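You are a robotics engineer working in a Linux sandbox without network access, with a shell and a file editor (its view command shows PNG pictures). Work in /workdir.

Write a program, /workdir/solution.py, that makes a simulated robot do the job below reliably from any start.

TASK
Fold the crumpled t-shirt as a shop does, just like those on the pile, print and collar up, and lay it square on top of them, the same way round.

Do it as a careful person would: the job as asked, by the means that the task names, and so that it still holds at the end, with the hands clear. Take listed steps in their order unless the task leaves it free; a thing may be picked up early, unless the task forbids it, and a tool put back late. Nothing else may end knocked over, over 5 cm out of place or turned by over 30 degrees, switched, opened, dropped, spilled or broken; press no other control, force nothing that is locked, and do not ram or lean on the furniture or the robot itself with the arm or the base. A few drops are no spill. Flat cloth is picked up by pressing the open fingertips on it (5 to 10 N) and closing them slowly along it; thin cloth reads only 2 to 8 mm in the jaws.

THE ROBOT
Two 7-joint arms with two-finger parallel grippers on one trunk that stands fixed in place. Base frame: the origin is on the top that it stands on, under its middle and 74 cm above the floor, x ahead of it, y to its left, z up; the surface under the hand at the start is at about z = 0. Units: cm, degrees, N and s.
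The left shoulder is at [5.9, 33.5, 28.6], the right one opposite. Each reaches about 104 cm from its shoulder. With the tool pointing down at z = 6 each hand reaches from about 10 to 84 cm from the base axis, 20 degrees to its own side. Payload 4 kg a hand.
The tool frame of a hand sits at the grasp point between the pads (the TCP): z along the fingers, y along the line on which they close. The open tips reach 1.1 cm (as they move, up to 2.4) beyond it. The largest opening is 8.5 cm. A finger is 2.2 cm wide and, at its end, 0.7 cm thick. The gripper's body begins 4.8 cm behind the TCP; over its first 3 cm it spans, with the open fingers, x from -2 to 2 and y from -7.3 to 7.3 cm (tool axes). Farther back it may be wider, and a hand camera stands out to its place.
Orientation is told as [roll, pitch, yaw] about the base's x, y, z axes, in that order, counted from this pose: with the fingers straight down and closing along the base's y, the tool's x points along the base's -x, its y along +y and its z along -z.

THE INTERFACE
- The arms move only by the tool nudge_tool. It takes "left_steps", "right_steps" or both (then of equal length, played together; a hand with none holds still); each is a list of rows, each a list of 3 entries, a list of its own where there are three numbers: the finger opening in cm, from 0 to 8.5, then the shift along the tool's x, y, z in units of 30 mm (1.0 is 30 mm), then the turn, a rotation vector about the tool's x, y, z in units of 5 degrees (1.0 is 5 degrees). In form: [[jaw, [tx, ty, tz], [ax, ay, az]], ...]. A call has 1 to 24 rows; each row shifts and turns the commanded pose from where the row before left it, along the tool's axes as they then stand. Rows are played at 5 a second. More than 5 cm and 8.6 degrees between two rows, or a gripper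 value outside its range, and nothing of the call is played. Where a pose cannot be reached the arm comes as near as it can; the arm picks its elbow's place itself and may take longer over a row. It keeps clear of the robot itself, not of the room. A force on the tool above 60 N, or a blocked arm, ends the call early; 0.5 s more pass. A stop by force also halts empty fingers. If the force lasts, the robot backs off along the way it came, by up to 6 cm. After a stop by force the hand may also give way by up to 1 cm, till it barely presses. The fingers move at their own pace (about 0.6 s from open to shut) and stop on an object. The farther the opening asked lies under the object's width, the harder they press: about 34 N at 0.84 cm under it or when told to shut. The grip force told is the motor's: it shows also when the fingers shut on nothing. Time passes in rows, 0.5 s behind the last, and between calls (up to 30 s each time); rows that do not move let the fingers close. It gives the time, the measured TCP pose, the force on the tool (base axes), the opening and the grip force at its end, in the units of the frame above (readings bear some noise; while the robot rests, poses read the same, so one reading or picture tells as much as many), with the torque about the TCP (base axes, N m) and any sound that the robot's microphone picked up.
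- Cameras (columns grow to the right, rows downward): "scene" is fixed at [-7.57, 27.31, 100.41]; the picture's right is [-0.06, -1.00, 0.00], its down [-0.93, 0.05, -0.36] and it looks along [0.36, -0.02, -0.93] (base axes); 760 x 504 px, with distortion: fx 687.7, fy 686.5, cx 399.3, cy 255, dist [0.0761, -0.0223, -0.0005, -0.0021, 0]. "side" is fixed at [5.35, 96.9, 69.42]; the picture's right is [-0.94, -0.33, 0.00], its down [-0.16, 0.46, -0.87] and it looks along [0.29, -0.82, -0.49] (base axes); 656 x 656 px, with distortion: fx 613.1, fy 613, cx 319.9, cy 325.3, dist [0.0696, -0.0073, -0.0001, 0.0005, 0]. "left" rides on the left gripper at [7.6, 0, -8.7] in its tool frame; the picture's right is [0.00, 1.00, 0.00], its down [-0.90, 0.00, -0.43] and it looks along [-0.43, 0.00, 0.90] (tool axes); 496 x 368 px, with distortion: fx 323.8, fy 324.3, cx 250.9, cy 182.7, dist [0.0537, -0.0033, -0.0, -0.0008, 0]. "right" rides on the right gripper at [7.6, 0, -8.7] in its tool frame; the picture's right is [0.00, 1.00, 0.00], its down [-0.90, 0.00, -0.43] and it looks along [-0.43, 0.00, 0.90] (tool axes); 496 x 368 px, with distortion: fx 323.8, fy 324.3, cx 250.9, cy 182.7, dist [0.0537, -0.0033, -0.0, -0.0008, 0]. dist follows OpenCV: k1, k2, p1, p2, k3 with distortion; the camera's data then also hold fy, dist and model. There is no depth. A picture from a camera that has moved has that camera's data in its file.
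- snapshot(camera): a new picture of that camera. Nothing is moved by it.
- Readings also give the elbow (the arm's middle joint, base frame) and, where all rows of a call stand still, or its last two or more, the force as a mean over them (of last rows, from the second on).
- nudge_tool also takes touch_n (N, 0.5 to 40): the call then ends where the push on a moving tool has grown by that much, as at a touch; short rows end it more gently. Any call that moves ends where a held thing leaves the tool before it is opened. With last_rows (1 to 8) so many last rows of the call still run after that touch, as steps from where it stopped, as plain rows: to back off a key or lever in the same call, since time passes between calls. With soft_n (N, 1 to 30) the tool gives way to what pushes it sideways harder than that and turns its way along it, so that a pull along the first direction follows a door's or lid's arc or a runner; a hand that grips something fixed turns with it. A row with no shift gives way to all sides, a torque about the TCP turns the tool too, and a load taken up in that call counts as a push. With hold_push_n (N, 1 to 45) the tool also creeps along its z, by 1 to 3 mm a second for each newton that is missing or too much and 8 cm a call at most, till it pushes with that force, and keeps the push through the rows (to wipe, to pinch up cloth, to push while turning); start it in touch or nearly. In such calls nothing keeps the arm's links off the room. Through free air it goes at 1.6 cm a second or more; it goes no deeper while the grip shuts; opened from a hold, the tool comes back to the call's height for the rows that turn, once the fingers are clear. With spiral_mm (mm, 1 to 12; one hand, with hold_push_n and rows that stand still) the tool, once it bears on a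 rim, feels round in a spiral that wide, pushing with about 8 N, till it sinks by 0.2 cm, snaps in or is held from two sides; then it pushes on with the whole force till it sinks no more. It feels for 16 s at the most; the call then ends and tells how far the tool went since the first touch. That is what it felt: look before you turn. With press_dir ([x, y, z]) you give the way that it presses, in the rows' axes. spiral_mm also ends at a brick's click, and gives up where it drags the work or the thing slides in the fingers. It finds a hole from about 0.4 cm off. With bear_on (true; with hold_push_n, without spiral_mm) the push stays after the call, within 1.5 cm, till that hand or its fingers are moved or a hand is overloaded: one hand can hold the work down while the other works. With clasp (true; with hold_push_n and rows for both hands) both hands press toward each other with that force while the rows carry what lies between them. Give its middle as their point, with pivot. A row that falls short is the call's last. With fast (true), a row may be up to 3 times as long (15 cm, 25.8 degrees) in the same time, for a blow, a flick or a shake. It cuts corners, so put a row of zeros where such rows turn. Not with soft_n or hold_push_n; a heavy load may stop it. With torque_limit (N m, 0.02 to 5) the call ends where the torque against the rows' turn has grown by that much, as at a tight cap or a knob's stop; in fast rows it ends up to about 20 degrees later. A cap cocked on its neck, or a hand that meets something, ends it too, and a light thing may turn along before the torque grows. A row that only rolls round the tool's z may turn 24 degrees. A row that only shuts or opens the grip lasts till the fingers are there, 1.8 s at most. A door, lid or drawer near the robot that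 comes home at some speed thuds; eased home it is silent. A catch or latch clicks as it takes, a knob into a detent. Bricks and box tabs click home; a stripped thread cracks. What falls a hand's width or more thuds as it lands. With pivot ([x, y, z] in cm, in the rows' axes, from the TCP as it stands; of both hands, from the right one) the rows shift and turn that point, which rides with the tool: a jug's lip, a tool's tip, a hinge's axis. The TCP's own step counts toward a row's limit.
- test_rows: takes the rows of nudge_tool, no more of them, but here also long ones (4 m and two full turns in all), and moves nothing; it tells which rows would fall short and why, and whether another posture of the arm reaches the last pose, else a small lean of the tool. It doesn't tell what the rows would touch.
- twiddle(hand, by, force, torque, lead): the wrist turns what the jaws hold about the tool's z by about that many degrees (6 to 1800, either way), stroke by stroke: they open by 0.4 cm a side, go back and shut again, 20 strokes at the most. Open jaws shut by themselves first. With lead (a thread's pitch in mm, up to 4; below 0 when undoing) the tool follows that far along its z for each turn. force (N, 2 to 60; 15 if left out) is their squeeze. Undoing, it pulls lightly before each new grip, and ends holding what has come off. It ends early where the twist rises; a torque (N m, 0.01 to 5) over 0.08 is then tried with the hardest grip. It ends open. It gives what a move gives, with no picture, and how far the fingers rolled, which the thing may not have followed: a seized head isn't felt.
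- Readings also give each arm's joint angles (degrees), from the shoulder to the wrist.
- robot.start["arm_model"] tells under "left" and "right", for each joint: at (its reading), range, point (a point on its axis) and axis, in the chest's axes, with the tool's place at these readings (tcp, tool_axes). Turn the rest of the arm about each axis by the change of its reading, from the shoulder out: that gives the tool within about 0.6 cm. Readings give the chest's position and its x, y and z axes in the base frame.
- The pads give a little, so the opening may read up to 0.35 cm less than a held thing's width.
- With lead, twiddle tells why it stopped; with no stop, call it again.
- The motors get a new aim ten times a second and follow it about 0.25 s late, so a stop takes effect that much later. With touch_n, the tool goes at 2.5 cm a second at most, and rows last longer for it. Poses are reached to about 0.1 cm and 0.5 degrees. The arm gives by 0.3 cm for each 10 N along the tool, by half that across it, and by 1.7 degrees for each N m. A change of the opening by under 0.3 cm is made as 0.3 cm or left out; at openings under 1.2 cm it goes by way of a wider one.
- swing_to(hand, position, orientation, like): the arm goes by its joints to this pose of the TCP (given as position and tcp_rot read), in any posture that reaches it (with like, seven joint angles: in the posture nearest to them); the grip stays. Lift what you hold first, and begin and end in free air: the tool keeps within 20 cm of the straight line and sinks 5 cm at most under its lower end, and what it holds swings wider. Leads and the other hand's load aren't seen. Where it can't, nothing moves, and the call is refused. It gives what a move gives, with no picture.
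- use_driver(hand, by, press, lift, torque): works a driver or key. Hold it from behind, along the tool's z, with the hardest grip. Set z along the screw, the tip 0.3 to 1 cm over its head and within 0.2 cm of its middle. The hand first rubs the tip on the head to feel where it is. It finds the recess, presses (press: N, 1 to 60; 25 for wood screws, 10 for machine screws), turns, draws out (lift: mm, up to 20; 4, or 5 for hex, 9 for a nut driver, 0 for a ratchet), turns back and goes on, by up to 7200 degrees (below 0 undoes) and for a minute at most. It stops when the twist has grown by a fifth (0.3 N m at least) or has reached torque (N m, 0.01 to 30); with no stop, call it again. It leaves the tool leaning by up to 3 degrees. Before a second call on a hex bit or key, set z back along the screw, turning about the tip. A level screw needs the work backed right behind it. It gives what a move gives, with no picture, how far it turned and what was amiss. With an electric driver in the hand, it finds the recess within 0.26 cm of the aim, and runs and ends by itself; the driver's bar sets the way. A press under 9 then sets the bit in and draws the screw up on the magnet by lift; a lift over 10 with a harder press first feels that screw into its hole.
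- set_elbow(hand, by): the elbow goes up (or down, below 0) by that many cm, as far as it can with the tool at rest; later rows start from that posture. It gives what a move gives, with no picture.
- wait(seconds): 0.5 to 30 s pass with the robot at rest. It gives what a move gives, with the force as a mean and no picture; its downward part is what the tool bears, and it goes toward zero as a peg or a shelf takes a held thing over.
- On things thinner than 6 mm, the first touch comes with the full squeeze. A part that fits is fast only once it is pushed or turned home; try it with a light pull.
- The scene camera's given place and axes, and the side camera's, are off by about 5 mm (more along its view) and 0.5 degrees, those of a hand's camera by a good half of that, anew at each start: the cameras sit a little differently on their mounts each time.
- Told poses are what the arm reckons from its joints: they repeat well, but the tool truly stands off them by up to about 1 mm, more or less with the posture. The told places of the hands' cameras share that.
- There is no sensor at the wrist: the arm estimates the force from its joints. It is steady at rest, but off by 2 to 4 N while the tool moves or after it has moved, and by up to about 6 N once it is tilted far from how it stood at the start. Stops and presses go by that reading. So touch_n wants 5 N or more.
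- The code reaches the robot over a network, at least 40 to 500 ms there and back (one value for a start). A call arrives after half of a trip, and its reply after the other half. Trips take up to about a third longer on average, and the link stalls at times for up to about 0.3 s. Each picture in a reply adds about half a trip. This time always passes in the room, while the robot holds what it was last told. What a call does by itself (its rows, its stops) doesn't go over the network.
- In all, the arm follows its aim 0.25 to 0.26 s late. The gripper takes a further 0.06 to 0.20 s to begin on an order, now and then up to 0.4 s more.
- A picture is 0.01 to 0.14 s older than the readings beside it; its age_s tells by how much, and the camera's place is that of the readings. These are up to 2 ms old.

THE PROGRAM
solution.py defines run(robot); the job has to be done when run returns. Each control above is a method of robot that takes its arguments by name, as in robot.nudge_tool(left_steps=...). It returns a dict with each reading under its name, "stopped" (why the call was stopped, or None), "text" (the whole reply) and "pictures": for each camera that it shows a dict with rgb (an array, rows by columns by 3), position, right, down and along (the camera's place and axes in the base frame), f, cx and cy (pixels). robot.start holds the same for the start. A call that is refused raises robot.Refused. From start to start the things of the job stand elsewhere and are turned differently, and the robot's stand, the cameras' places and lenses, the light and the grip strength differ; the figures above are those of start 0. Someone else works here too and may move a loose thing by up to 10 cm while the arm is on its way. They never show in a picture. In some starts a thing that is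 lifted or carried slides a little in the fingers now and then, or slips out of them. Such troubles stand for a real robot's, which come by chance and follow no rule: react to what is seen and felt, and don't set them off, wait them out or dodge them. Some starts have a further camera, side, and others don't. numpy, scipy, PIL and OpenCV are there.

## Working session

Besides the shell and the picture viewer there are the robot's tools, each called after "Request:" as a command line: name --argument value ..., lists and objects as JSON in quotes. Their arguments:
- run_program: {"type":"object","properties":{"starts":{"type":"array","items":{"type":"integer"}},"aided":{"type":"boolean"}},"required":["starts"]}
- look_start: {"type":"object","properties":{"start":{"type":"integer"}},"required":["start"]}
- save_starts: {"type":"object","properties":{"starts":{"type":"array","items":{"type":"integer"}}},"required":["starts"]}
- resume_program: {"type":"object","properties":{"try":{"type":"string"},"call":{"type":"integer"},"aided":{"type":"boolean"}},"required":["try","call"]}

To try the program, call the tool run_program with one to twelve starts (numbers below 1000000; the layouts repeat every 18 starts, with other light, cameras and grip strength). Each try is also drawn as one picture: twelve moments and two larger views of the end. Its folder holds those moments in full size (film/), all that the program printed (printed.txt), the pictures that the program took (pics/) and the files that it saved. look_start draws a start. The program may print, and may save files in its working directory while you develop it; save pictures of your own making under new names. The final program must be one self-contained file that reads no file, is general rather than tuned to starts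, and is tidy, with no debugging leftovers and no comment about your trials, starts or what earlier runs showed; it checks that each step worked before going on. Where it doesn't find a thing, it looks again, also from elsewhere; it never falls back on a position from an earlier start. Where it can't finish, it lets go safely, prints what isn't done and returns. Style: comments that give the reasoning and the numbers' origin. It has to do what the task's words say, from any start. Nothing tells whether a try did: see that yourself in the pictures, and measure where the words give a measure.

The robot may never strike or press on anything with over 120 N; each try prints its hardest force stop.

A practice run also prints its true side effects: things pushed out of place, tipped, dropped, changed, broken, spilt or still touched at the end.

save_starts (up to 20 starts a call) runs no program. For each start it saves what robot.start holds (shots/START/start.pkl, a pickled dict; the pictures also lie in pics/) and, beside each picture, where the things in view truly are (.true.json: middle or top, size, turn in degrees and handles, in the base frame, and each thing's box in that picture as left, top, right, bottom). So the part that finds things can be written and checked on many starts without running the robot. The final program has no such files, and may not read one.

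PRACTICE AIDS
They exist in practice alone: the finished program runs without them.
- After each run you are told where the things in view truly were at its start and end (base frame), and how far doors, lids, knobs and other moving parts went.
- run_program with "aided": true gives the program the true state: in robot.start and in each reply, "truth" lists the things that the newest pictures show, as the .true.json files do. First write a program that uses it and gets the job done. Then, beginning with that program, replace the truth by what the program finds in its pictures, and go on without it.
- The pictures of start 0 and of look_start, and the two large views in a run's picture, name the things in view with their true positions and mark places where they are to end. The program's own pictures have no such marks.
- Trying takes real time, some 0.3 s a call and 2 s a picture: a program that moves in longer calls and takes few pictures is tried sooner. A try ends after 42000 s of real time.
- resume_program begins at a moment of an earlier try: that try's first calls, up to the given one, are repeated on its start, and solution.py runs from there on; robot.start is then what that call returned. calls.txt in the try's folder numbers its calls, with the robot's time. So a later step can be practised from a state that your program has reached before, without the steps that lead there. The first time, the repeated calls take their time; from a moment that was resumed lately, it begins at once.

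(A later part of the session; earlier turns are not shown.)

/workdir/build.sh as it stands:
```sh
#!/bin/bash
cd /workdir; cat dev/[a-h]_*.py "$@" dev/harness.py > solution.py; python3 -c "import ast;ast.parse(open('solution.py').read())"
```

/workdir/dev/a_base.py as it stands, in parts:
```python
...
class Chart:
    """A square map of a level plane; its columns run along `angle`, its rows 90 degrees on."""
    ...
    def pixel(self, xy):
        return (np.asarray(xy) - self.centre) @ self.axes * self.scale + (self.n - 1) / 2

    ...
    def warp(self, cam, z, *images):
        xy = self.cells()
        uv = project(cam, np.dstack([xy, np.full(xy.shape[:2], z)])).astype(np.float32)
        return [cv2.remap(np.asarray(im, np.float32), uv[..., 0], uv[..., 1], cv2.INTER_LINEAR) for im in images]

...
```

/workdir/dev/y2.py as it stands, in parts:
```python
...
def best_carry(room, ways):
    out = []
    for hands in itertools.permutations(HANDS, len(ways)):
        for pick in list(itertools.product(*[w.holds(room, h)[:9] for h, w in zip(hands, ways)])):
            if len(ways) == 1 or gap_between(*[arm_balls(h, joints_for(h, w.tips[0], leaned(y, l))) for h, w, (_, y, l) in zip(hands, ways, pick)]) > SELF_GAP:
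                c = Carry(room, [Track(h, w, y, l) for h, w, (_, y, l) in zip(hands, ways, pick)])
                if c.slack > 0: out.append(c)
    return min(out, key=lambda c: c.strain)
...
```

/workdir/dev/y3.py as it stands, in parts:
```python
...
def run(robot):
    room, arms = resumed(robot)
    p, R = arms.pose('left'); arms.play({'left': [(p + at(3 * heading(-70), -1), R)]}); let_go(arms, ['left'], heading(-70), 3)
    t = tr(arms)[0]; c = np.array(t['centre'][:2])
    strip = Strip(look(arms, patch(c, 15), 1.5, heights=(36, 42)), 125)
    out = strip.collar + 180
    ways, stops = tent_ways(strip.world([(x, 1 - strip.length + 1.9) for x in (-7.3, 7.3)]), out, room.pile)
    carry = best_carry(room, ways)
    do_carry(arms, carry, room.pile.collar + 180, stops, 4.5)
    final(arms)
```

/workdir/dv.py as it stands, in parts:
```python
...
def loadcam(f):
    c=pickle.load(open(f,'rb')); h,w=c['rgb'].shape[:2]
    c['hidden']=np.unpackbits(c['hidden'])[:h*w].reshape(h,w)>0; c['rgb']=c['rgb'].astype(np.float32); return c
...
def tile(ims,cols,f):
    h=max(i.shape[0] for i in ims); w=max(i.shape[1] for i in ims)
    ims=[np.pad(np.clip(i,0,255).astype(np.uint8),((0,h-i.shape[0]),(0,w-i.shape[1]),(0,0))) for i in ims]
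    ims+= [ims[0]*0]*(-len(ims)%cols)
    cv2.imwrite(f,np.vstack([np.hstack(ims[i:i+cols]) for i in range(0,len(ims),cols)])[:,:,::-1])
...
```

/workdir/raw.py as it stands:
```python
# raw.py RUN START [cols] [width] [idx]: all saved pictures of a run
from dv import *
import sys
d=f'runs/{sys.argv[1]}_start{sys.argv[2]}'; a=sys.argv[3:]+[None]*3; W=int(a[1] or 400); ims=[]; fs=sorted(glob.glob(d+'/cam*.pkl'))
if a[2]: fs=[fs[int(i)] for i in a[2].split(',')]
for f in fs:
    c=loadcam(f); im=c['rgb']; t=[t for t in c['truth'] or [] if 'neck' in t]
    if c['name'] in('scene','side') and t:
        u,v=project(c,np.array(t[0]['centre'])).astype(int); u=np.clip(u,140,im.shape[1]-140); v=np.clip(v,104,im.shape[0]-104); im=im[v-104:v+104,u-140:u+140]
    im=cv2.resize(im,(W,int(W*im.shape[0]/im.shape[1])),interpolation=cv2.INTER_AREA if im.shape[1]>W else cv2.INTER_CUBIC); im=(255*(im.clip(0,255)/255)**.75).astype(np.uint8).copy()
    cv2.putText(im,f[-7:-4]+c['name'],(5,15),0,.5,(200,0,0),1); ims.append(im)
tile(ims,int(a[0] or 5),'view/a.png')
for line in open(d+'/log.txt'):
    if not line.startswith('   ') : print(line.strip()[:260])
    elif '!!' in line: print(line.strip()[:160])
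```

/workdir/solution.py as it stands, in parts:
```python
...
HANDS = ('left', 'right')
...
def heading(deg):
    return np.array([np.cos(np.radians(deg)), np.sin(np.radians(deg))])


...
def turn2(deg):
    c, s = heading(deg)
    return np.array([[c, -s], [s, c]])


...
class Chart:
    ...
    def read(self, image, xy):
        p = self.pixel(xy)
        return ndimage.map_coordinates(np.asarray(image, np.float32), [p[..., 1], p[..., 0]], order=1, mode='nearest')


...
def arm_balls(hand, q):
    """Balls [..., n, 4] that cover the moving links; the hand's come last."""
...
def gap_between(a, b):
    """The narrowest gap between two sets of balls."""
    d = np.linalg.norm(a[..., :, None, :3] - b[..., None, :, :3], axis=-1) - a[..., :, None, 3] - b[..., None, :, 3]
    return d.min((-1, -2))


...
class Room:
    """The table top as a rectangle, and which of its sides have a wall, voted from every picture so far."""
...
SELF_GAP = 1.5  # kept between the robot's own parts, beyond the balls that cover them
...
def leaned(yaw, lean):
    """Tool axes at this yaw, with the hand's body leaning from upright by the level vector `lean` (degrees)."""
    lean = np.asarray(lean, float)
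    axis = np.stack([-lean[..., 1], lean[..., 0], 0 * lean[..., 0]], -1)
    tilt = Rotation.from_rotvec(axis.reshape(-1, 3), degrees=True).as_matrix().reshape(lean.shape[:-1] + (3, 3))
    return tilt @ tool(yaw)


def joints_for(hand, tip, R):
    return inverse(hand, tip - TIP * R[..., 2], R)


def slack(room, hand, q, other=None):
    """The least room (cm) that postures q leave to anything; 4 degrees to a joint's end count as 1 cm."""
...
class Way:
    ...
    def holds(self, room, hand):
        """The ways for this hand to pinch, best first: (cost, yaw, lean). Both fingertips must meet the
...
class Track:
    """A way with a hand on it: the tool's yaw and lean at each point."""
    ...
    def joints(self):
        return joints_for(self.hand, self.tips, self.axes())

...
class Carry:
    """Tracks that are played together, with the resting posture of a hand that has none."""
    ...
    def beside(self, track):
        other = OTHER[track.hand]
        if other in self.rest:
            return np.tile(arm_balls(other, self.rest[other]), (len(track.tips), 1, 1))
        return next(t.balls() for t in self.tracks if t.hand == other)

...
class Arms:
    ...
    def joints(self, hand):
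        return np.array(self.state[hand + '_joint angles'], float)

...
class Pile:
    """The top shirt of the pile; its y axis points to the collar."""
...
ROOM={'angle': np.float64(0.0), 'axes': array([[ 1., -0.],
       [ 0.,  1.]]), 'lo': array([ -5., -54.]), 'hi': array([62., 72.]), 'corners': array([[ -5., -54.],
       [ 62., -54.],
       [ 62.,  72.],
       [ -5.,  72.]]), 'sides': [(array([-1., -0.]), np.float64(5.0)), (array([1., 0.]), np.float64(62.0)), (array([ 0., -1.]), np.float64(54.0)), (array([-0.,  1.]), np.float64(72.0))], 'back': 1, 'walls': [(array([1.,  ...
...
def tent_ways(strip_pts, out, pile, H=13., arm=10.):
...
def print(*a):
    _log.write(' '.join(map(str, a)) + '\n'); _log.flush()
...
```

```bash
cd /workdir && cat > t_y.py <<'E'
from dv import *
G={}; exec(open('solution.py').read().split('# ======== development harness')[0],G); globals().update(G)
room=Room(); room.__dict__.update(ROOM); room.pile=Pile(np.array([25.5, -15.4])-2.25*heading(25.0),25.0,6.2)
for out in (-60,):
  pts=np.array([42,11])+np.array([(x,0) for x in(-7.3,7.3)])@turn2(out+90).T
  ways,stops=tent_ways(pts,out,room.pile); print(np.c_[ways[0].tips,ways[1].tips,ways[0].turns].round(),stops)
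  for hands in itertools.permutations(HANDS):
    H=[w.holds(room,h) for h,w in zip(hands,ways)]
    print(hands,[[(round(c,1),round(y),l.round().tolist()) for c,y,l in x[:6]] for x in H])
    for pick in itertools.product(*[x[:9] for x in H]):
        if gap_between(*[arm_balls(h, joints_for(h, w.tips[0], leaned(y, l))) for h, w, (_, y, l) in zip(hands, ways, pick)]) > SELF_GAP:
            c = Carry(room, [Track(h, w, y, l) for h, w, (_, y, l) in zip(hands, ways, pick)])
            print([round(p[1]) for p in pick],round(c.slack,1),[slack(room,t.hand,t.joints(),c.beside(t)).round().astype(int).tolist() for t in c.tracks])
E
python3 t_y.py | head -40
```

```text
[[ 36.   7.   1.  48.  15.   1.   0.]
 [ 35.   8.   5.  48.  16.   5.   0.]
 [ 34.  10.  13.  47.  17.  13.   0.]
 [ 35.   5.  13.  49.  10.  13.  -8.]
 [ 35.  -0.  13.  50.   3.  13. -17.]
 [ 37.  -5.  13.  52.  -3.  13. -21.]
 [ 39. -11.  13.  54.  -8.  13. -21.]
 [ 42. -16.  13.  57. -14.  13. -21.]
 [ 39. -14.  13.  53. -16.  13. -40.]
 [ 36. -10.  13.  50. -17.  13. -58.]
 [ 35.  -6.  13.  46. -17.  13. -77.]
 [ 35.  -2.  13.  42. -16.  13. -95.]
 [ 30.  -5.  14.  36. -19.  14. -95.]
 [ 24.  -8.  13.  30. -21.  13. -95.]
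 [ 19. -10.  11.  25. -24.  11. -95.]
 [ 13. -13.   9.  19. -27.   9. -95.]
 [ 13. -13.   8.  19. -27.   8. -95.]] (8, 12, 14)
('left', 'right') [[(np.float64(0.0), -150, [-0.0, -0.0]), (np.float64(0.1), -150, [7.0, 4.0]), (np.float64(0.1), -150, [-7.0, -4.0]), (np.float64(0.4), -150, [14.0, 8.0]), (np.float64(0.4), -150, [-14.0, -8.0]), (np.float64(1.0), -150, [-21.0, -12.0])], [(np.float64(0.0), -150, [-0.0, -0.0]), (np.float64(0.1), -150, [7.0, 4.0]), (np.float64(0.1), -150, [-7.0, -4.0]), (np.float64(0.4), -150, [-14.0, -8.0]), (np.float64(1.3), -150, [-21.0, -12.0])]]Traceback (most recent call last):
  File "/workdir/t_y.py", line 13, in <module>
    print([round(p[1]) for p in pick],round(c.slack,1),[slack(room,t.hand,t.joints(),c.beside(t)).round().astype(int).tolist() for t in c.tracks])
                                      ~~~~~^^^^^^^^^^^
TypeError: type numpy.ndarray doesn't define __round__ method
```

```bash
cd /workdir && sed -i 's/round(c.slack,1)/round(float(c.slack),1)/; s/^    print(hands,.*/    print(hands,[sorted({round(y) for c,y,l in x}) for x in H])/' t_y.py && python3 t_y.py | tail -n +18 | head -14
```

```text
('left', 'right') [[-150], [-150]]
[-150, -150] -1.6 [[0, 1, 1, 1, 1, 2, 1, 1, 1, 1, 2, 1, 1, 1, 2, 2, 2], [0, 1, 1, 1, 1, 2, 1, 1, 1, 1, 2, 1, 1, 1, 2, 1, 1]]
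[-150, -150] 0.6 [[1, 1, 1, 1, 1, 2, 1, 1, 1, 1, 2, 1, 1, 1, 2, 2, 2], [1, 1, 1, 1, 1, 2, 1, 1, 1, 1, 2, 1, 1, 1, 2, 1, 1]]
[-150, -150] -2.8 [[0, 1, 1, 1, 1, 2, 1, 1, 1, 1, 2, 1, 1, 1, 2, 2, 2], [0, 1, 1, 1, 1, 2, 1, 1, 1, 1, 2, 1, 1, 1, 2, 1, 1]]
[-150, -150] 1.1 [[1, 2, 1, 1, 2, 2, 1, 1, 1, 1, 2, 1, 1, 1, 2, 2, 2], [1, 2, 1, 1, 2, 2, 1, 1, 1, 1, 2, 1, 1, 1, 2, 1, 1]]
[-150, -150] 1.1 [[1, 1, 2, 1, 1, 2, 1, 1, 1, 1, 2, 1, 1, 1, 2, 2, 2], [1, 1, 2, 1, 1, 2, 1, 1, 1, 1, 2, 1, 1, 1, 2, 1, 1]]
[-150, -150] -0.6 [[2, 2, 2, 1, 1, 2, 1, 1, 1, 1, 2, 1, 1, 1, 2, 2, 2], [2, 2, 2, 1, 1, 2, 1, 1, 1, 1, 2, 1, 1, 1, 2, 1, 1]]
[-150, -150] 1.1 [[1, 2, 1, 1, 2, 2, 1, 1, 1, 1, 2, 1, 1, 1, 2, 2, 2], [1, 2, 1, 1, 2, 2, 1, 1, 1, 1, 2, 1, 1, 1, 2, 1, 1]]
[-150, -150] 0.7 [[1, 2, 2, 1, 2, 2, 1, 1, 1, 1, 2, 1, 1, 1, 2, 2, 2], [1, 2, 2, 1, 2, 2, 1, 1, 1, 1, 2, 1, 1, 1, 2, 1, 1]]
('right', 'left') [[-150], [-150]]
[-150, -150] -20.0 [[1, 2, 1, 1, 1, 2, 1, 1, 2, 1, 2, 1, 2, 1, 0, 0, 0], [1, 2, 1, 1, 1, 2, 1, 1, 2, 1, 2, 4, 4, 4, 4, 1, 1]]
[-150, -150] -20.0 [[1, 1, 1, 1, 1, 2, 1, 1, 2, 1, 2, 1, 2, 1, 0, 0, 0], [1, 1, 1, 1, 1, 2, 1, 1, 2, 1, 2, 4, 4, 4, 4, 1, 1]]
[-150, -150] -20.0 [[3, 2, 1, 1, 1, 2, 1, 1, 2, 1, 2, 1, 2, 1, 0, 0, 0], [1, 2, 1, 1, 1, 2, 1, 1, 2, 1, 2, 4, 4, 4, 4, 1, 1]]
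[-150, -150] -20.0 [[0, 2, 1, 1, 1, 2, 1, 1, 2, 1, 2, 1, 2, 1, 0, 0, 0], [1, 2, 1, 1, 1, 2, 1, 1, 2, 1, 2, 4, 4, 4, 4, 1, 1]]
```

```bash
cd /workdir && sed -i 's/\[:9\] for h, w/[:12] for h, w/' dev/y2.py && sed -i 's/heights=(36, 42)), 125)/heights=(36, 42)), 115)/' dev/y3.py && ./build.sh dev/r_state.py dev/y2.py dev/y3.py
```

```text
(no output)
```

Request:
resume_program --try "014_start17" --call 123 --aided true

```text
start 17: the program ran to its end; ended at 379 s after 35 calls; force stops 0; side effects: none; picture: runs/015_start17/film.png
truly, at the start (base frame, cm): teal t-shirt middle [15.7, 9.0, 2.6], its own corners (two of the hem, then the upper outer ends) [[17.4, 8.0, 0.1], [15.0, 14.3, 0.1], [13.5, 18.2, 0.5], [21.0, 0.6, 0.1]], the middle of its top edge [17.6, 20.3, 0.1], 24% lying open; folded teal t-shirt middle [25.5, -15.4, 5.2], turned -65.0 degrees; folded teal t-shirt middle [25.4, -15.9, 3.1], turned -64.0 degrees; folded teal t-shirt middle [26.2, -16.1, 1.0], turned -67.0 degrees
truly, at the end (base frame, cm): teal t-shirt middle [22.1, -16.9, 7.3], its own corners (two of the hem, then the upper outer ends) [[33.4, -19.9, 7.0], [27.9, -8.0, 7.5], [27.3, -15.4, 7.8], [28.0, -16.8, 6.9]], the middle of its top edge [30.9, -10.6, 6.6], 31% lying open; folded teal t-shirt middle [24.6, -15.8, 5.2], turned -65.0 degrees; folded teal t-shirt middle [25.4, -15.9, 3.1], turned -64.0 degrees; folded teal t-shirt middle [26.2, -16.1, 1.0], turned -67.0 degrees
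```

```bash
cd /workdir && python3 raw.py 015 17 5 380
```

```text
SEE 0 area 448 blue 0 [0.32, [[46.7, 23.3, 0.1], [35.0, 17.5, 0.1], [38.5, 23.6, 1.4], [39.8, 23.6, 0.6]], [33.8, 27.6, 0.2], 4.2]
STRIP collar 109.5 width 21.1 length 23.1 taper 9.2 [35.3 29.2]
PLAN ['right', 'left'] strain 2.1 slack 0.5 [[[0.0, 0.0], [-24.0, 8.0]], [[-0.0, -0.0], [0.0, 0.0]]]
pinch True [0.76, 0.8]
SEE end [{'centre': [22.1, -16.9, 7.3], 'corners': [[26.8, -3.7, 9.1], [9.4, -12.0, 7.0], [17.1, -30.2, 6.9], [35.2, -22.8, 7.9]], 'top_z': 9.9, 'neck': [30.9, -10.6, 6.6]}, {'centre': [24.6, -15.8, 5.2], 'size': [18.9, 22.9, 2.1], 'yaw': -65.0}]
```

View /workdir/view/a.png

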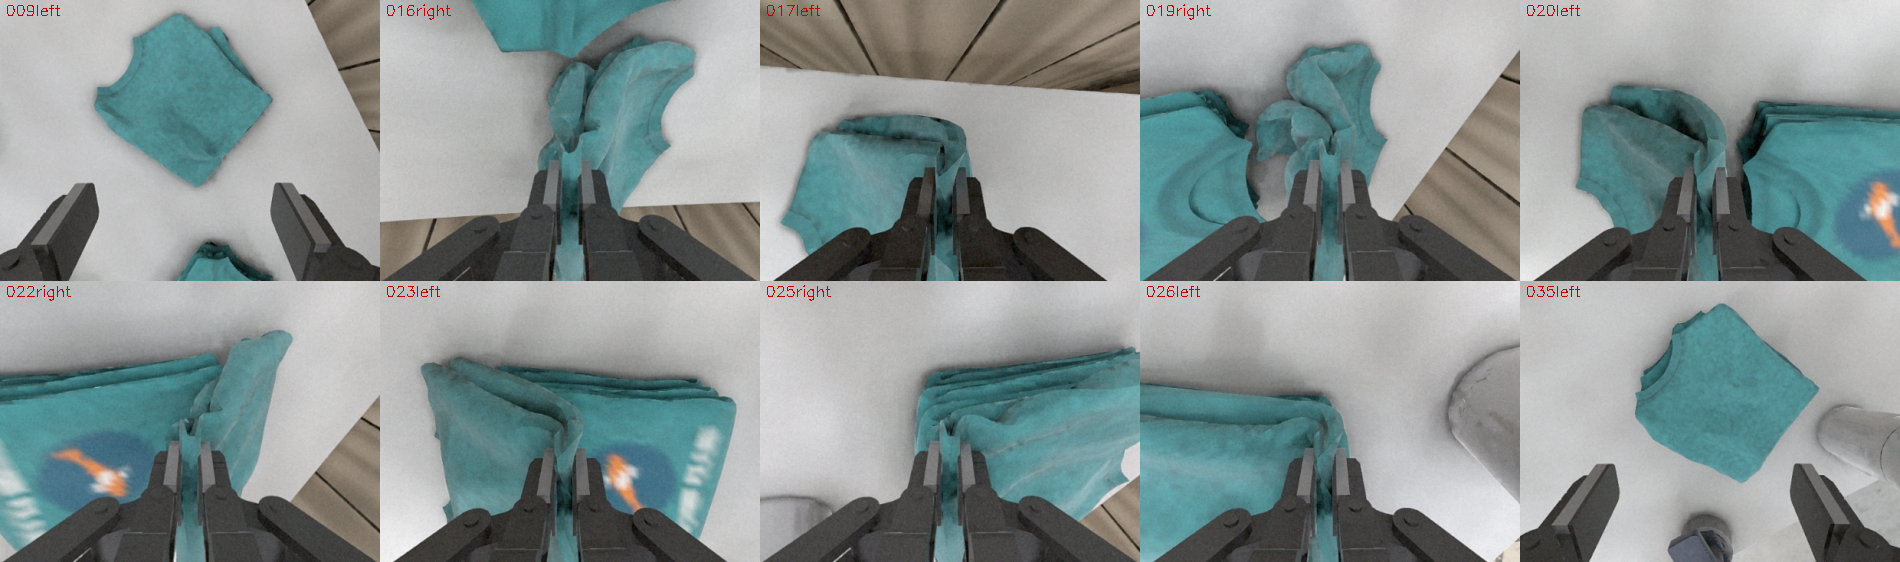

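```bash
cd /workdir
cat > endview.py <<'E'
# endview.py RUN START...: last picture from above with the pile's shirts' true boxes
from dv import *
import sys
ims=[]
for s in sys.argv[2:]:
    c=loadcam(sorted(glob.glob(f'runs/{sys.argv[1]}_start{s}/cam*.pkl'))[-1]); P=sorted([t for t in c['truth'] if 'folded' in t['name']],key=lambda t:-t['centre'][2]); t=[t for t in c['truth'] if 'neck' in t][0]
    ch=Chart(P[0]['centre'][:2],18,20,P[0]['yaw']); im=ch.warp(c,7.5,c['rgb'])[0]; im=(255*(im.clip(0,255)/255)**.75).astype(np.uint8).copy()
    for p,col in zip(P,((255,0,0),(255,160,0),(255,255,0))):
        cv2.polylines(im,[ch.pixel(p['centre'][:2]+np.array([(-1,-1),(1,-1),(1,1),(-1,1)])*(9.45,11.45)@turn2(p['yaw']).T).astype(np.int32)],True,col,1)
    print(s,'corners',((np.array(t['corners'])[:,:2]-P[0]['centre'][:2])@turn2(P[0]['yaw'])).round(1).tolist(),'top',t['top_z'])
    ims.append(im[::-1])
tile(ims,min(4,len(ims)),'view/a.png')
E
python3 endview.py 015 17; grep -A4 nudge_tool runs/015_start17/log.txt | cut -c1-190 | grep -v '^--' | tail -22
```

```text
17 corners [[-10.0, 7.1], [-9.9, -12.2], [9.9, -12.9], [10.8, 6.6]] top 9.9
        right [23.05, -7.79, 15.35] [22.0, -9.9, -67.0] F [1.1, -1.4, -0.6] gap 0.72 21.5 q [131, 18, 64, 137, 14, 28, 33]
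        truth [[40.2, -16.0, 0.8], [35.9, -4.7, 2.1], [37.1, -10.7, 6.0], [37.1, -12.4, 5.0]] [37.4, -7.3, 1.2] 0.22 16.0
   #22 snapshot {'camera': 'right'} t=None real=471 
   #24 nudge_tool {'right_steps': 7, 'left_steps': 7} t=355.9 real=502 
        left [19.28, -26.61, 10.55] [0.3, -0.1, 115.1] F [1.3, 2.0, 0.1] gap 0.72 18.4 q [68, 53, -21, 64, 18, 66, -23]
        right [11.77, -12.82, 10.29] [18.6, -17.2, -67.9] F [0.4, 0.4, -1.4] gap 0.72 22.0 q [146, 28, 54, 141, 2, 32, 21]
        truth [[33.4, -19.9, 7.0], [27.9, -8.0, 7.5], [27.3, -15.4, 7.8], [28.0, -16.8, 6.9]] [30.9, -10.6, 6.6] 0.28 11.3
   #25 snapshot {'camera': 'right'} t=None real=504 
   #27 nudge_tool {'right_steps': 1, 'left_steps': 1} t=357.2 real=519 
        left [19.27, -26.59, 10.53] [0.3, -0.1, 115.1] F [1.0, 1.6, -0.1] gap 2.2 0.0 q [68, 53, -21, 64, 18, 66, -23]
        right [11.7, -12.76, 10.34] [18.6, -17.1, -67.9] F [-0.4, -0.2, -1.1] gap 2.2 0.1 q [146, 28, 54, 141, 2, 32, 21]
        truth [[33.4, -19.9, 7.0], [27.9, -8.0, 7.4], [27.3, -15.4, 7.8], [28.0, -16.8, 6.9]] [31.0, -10.6, 6.6] 0.29 10.9
   #28 nudge_tool {'right_steps': 2, 'left_steps': 2} t=358.2 real=528 
        left [17.91, -27.17, 16.66] [0.4, 0.0, 115.1] F [0.4, 2.4, -1.9] gap 2.2 0.1 q [70, 50, -21, 58, 16, 74, -23]
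        right [10.36, -13.42, 16.3] [18.4, -16.9, -67.8] F [1.7, 1.4, -1.3] gap 2.2 0.2 q [162, 15, 66, 137, 11, 48, 11]
        truth [[33.4, -19.9, 7.0], [27.9, -8.0, 7.5], [27.3, -15.4, 7.8], [28.0, -16.8, 6.9]] [30.9, -10.6, 6.6] 0.32 9.9
   #29 swing_to {'hand': 'left', 'like': [0.0, -10.0, 0.0, 100.0, 0.0, 90.0, 0.0]} t=363.0 real=537 
   #34 nudge_tool {'left_steps': 1} t=379.3 real=546 
        left [21.53, -13.1, 35.58] [0.0, 17.4, 150.1] F [0.4, 2.0, -0.9] gap 8.48 0.0 q [78, 15, -2, 82, 14, 72, -53]
        truth [[33.4, -19.9, 7.0], [27.9, -8.0, 7.5], [27.3, -15.4, 7.8], [28.0, -16.8, 6.9]] [30.9, -10.6, 6.6] 0.31 9.9
   #35 snapshot {'camera': 'left'} t=None real=547 
SEE end [{'centre': [22.1, -16.9, 7.3], 'corners': [[26.8, -3.7, 9.1], [9.4, -12.0, 7.0], [17.1, -30.2, 6.9], [35.2, -22.8, 7.9]], 'top_z': 9.9, 'neck': [30.9, -10.6, 6.6]}, {'centre': [24.6
```

View /workdir/view/a.png

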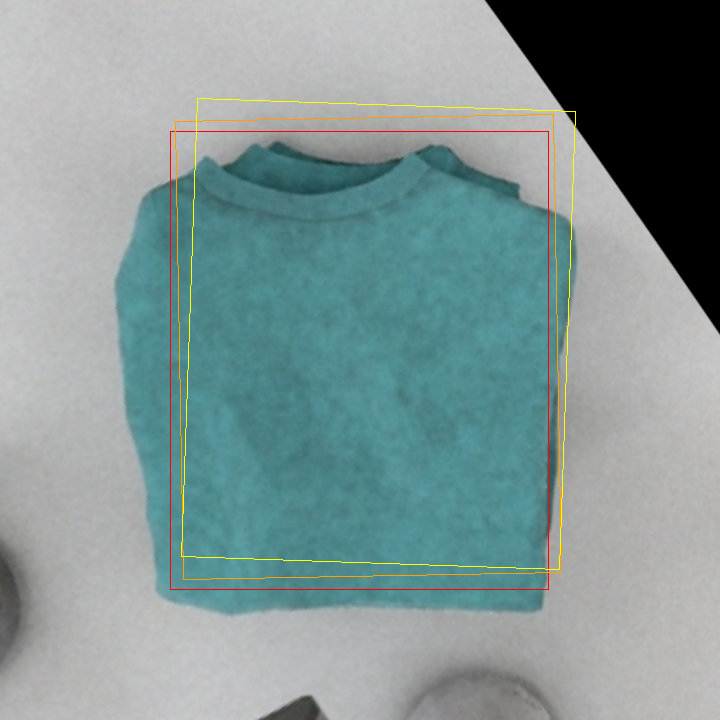

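```bash
cd /workdir && cat sheet.py t_t1.py; ls runs | tr '\n' ' '; for s in $(ls runs | grep 009_ | sed 's/.*start//'); do echo "== $s: $(grep -E '^(LAY|held|SEE)' runs/009_start$s/log.txt | awk '/^SEE/{printf "[%s]", $4} /^LAY/{printf " %s ", $2} /^held/{printf "%s%s ", substr($2,1,1), substr($3,1,4)}')"; done
```

```text
# sheet.py run starts... : top views of every sighting
from dv import *
import sys,re
run=sys.argv[1]; rows=[]
for s in sys.argv[2:]:
    d=f'runs/{run}_start{s}'; last=None; row=[]
    for line in open(d+'/log.txt'):
        m=re.match(r'\s+#(\d+) snapshot',line)
        if m: last=int(m.group(1))
        if line.startswith('SEE'):
            c=loadcam(f'{d}/cam{last:03d}.pkl'); T=[t for t in c['truth'] if 'neck' in t]
            if not T: continue
            t=T[0]; ch=Chart(t['centre'][:2],32,4.5,-90); im=ch.warp(c,.5,c['rgb'])[0][::-1].clip(0,255).astype(np.uint8).copy()
            for k,p in zip('hHsSn',t['own_corners']+[t['neck']]):
                u,v=ch.pixel(p[:2]); cv2.putText(im,k,(int(u)-4,ch.n-int(v)+4),0,.45,(255,0,0),1)
            cv2.putText(im,f"{s}: {line.split()[1]} {t['lies_open']}",(3,14),0,.5,(255,255,0),1); row.append(im)
    rows.append(row)
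n=max(map(len,rows)); tile([im for r in rows for im in r+[r[0]*0]*(n-len(r))],n,'view/a.png')
from dv import *
import re
def sees(run,s):
    d=f'runs/{run}_start{s}'; out=[]; cur=[]
    for line in open(d+'/log.txt'):
        m=re.match(r'\s+#(\d+) snapshot',line)
        if m: cur.append(f'{d}/cam{int(m.group(1)):03d}.pkl')
        if line.startswith('SEE'): out.append(cur); cur=[]
    return out
if __name__=='__main__':
  ims=[]
  for s,k in((0,4),(6,3),(9,4),(2,3),(30,4),(6,4)):
    cams=[loadcam(f) for f in sees('008',s)[k]]; t=[t for t in cams[-1]['truth'] if 'neck' in t][0]
    c=np.array(t['own_corners'])[:,:2]; n=np.array(t['neck'][:2]); room,_=room_of(s%18)
    S=Sighting(room,cams,np.array(t['centre'][:2]))
    pr=read_prints(cams[0],n,30,.5); a=pr[0][1] if pr else bearing(n-c[:2].mean(0))
    ch=Chart(n-22*heading(a),28,10,a-90); xy=ch.cells()
    im=np.dstack([S.chart.read(S.rgb[...,i],xy) for i in range(3)])[::-1].clip(0,255).astype(np.uint8).copy()
    for g in range(-25,26,5):
        p=int(ch.n/2+g*10); cv2.line(im,(p,0),(p,ch.n),(255,255,0) if g==0 else (200,200,255),1)
    for g in range(0,46,5):
        p=int(ch.n/2-220+g*10); cv2.line(im,(0,p),(ch.n,p),(255,255,0) if g==0 else (200,200,255),1)
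    print(s,k,np.round((c-n)@turn2(a-90),1).tolist(),[np.round((p[0]-n)@turn2(a-90),1) for p in pr]); ims.append(im)
  tile(ims,3,'view/a.png')
002_start12 003_start12 004_start12 004_start3 004_start30 004_start6 005_start12 006_start12 007_start0 007_start1 007_start10 007_start11 007_start13 007_start14 007_start15 007_start16 007_start2 007_start4 007_start6 007_start8 008_start0 008_start12 008_start15 008_start17 008_start2 008_start3 008_start30 008_start4 008_start5 008_start6 008_start7 008_start9 009_start0 009_start12 009_start15 009_start17 009_start2 009_start23 009_start3 009_start4 009_start5 009_start6 009_start7 009_start9 010_start17 011_start17 012_start17 013_start17 014_start17 015_start17 == 0: [328] tip TNone [602] corners T41.2 [460] corners T43.4 [479] corners T43.3 [512] corners T43.8 [859] corners T39.1 [933] hem T25.5 [1175]
== 12: [332] tip TNone [589] corners T39.4 [928] corners T39.6 [894] hem T25.5 [1216] corners T37.8 [970] hem T25.2 [1202] corners T46.8 [999]
== 15: [334] tip TNone [747] corners T37.5 [508] corners T37.5 [564] corners T40.2 [509] corners T38.9 [497] corners T40.5 [572] corners T39.0 [631]
== 17: [324] tip TNone [499] corners T41.6 [1014] hem T26.3 [1305][1034][639][632]F ['teal]
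== 2: [337] tip TNone [581] corners T40.2 [928] corners T41.5 [946] hem T24.5 [1169] hem T23.6 [1312][1078][648][368]T ['teal]
== 23: 
== 3: [346] tip TNone [563] corners T41.5 [472] corners T42.1 [471] corners T44.2 [484] corners T46.8 [512] corners T44.4 [931] corners T44.6 [975]
== 4: [327] tip TNone [581] corners T38.9 [459] corners T40.5 [971] corners T40.9 [996] hem T26.2 [1172] hem T24.9 [1184] corners T43.7 [1176]
== 5: [333] tip TNone [571] corners T40.0 [505] corners T41.8 [522] corners T42.6 [979] corners T39.4 [983] hem T26.7 [1287] hem T29.7 [1166]
== 6: [331] tip TNone [590] corners T39.0 [913] corners T41.0 [897] corners T44.5 [703] corners T46.8 [783] corners T44.0 [796] corners T46.9 [855]
== 7: [328] tip TNone [626] corners T41.3 [883] corners T42.9 [843] hem F26.6 [238] tip TNone [531] corners T42.4 [610] corners T38.0 [608]
== 9: [336] tip TNone [582] corners T41.0 [471] corners T42.1 [492] corners T44.5 [485] corners T38.2 [480] corners T44.2 [488] corners T46.8 [528]
```

```bash
cd /workdir && python3 sheet.py 009 0 12 2 3 4 5 && cp view/a.png view/b.png && python3 sheet.py 009 6 7 9 15 17
```

```text
(no output)
```

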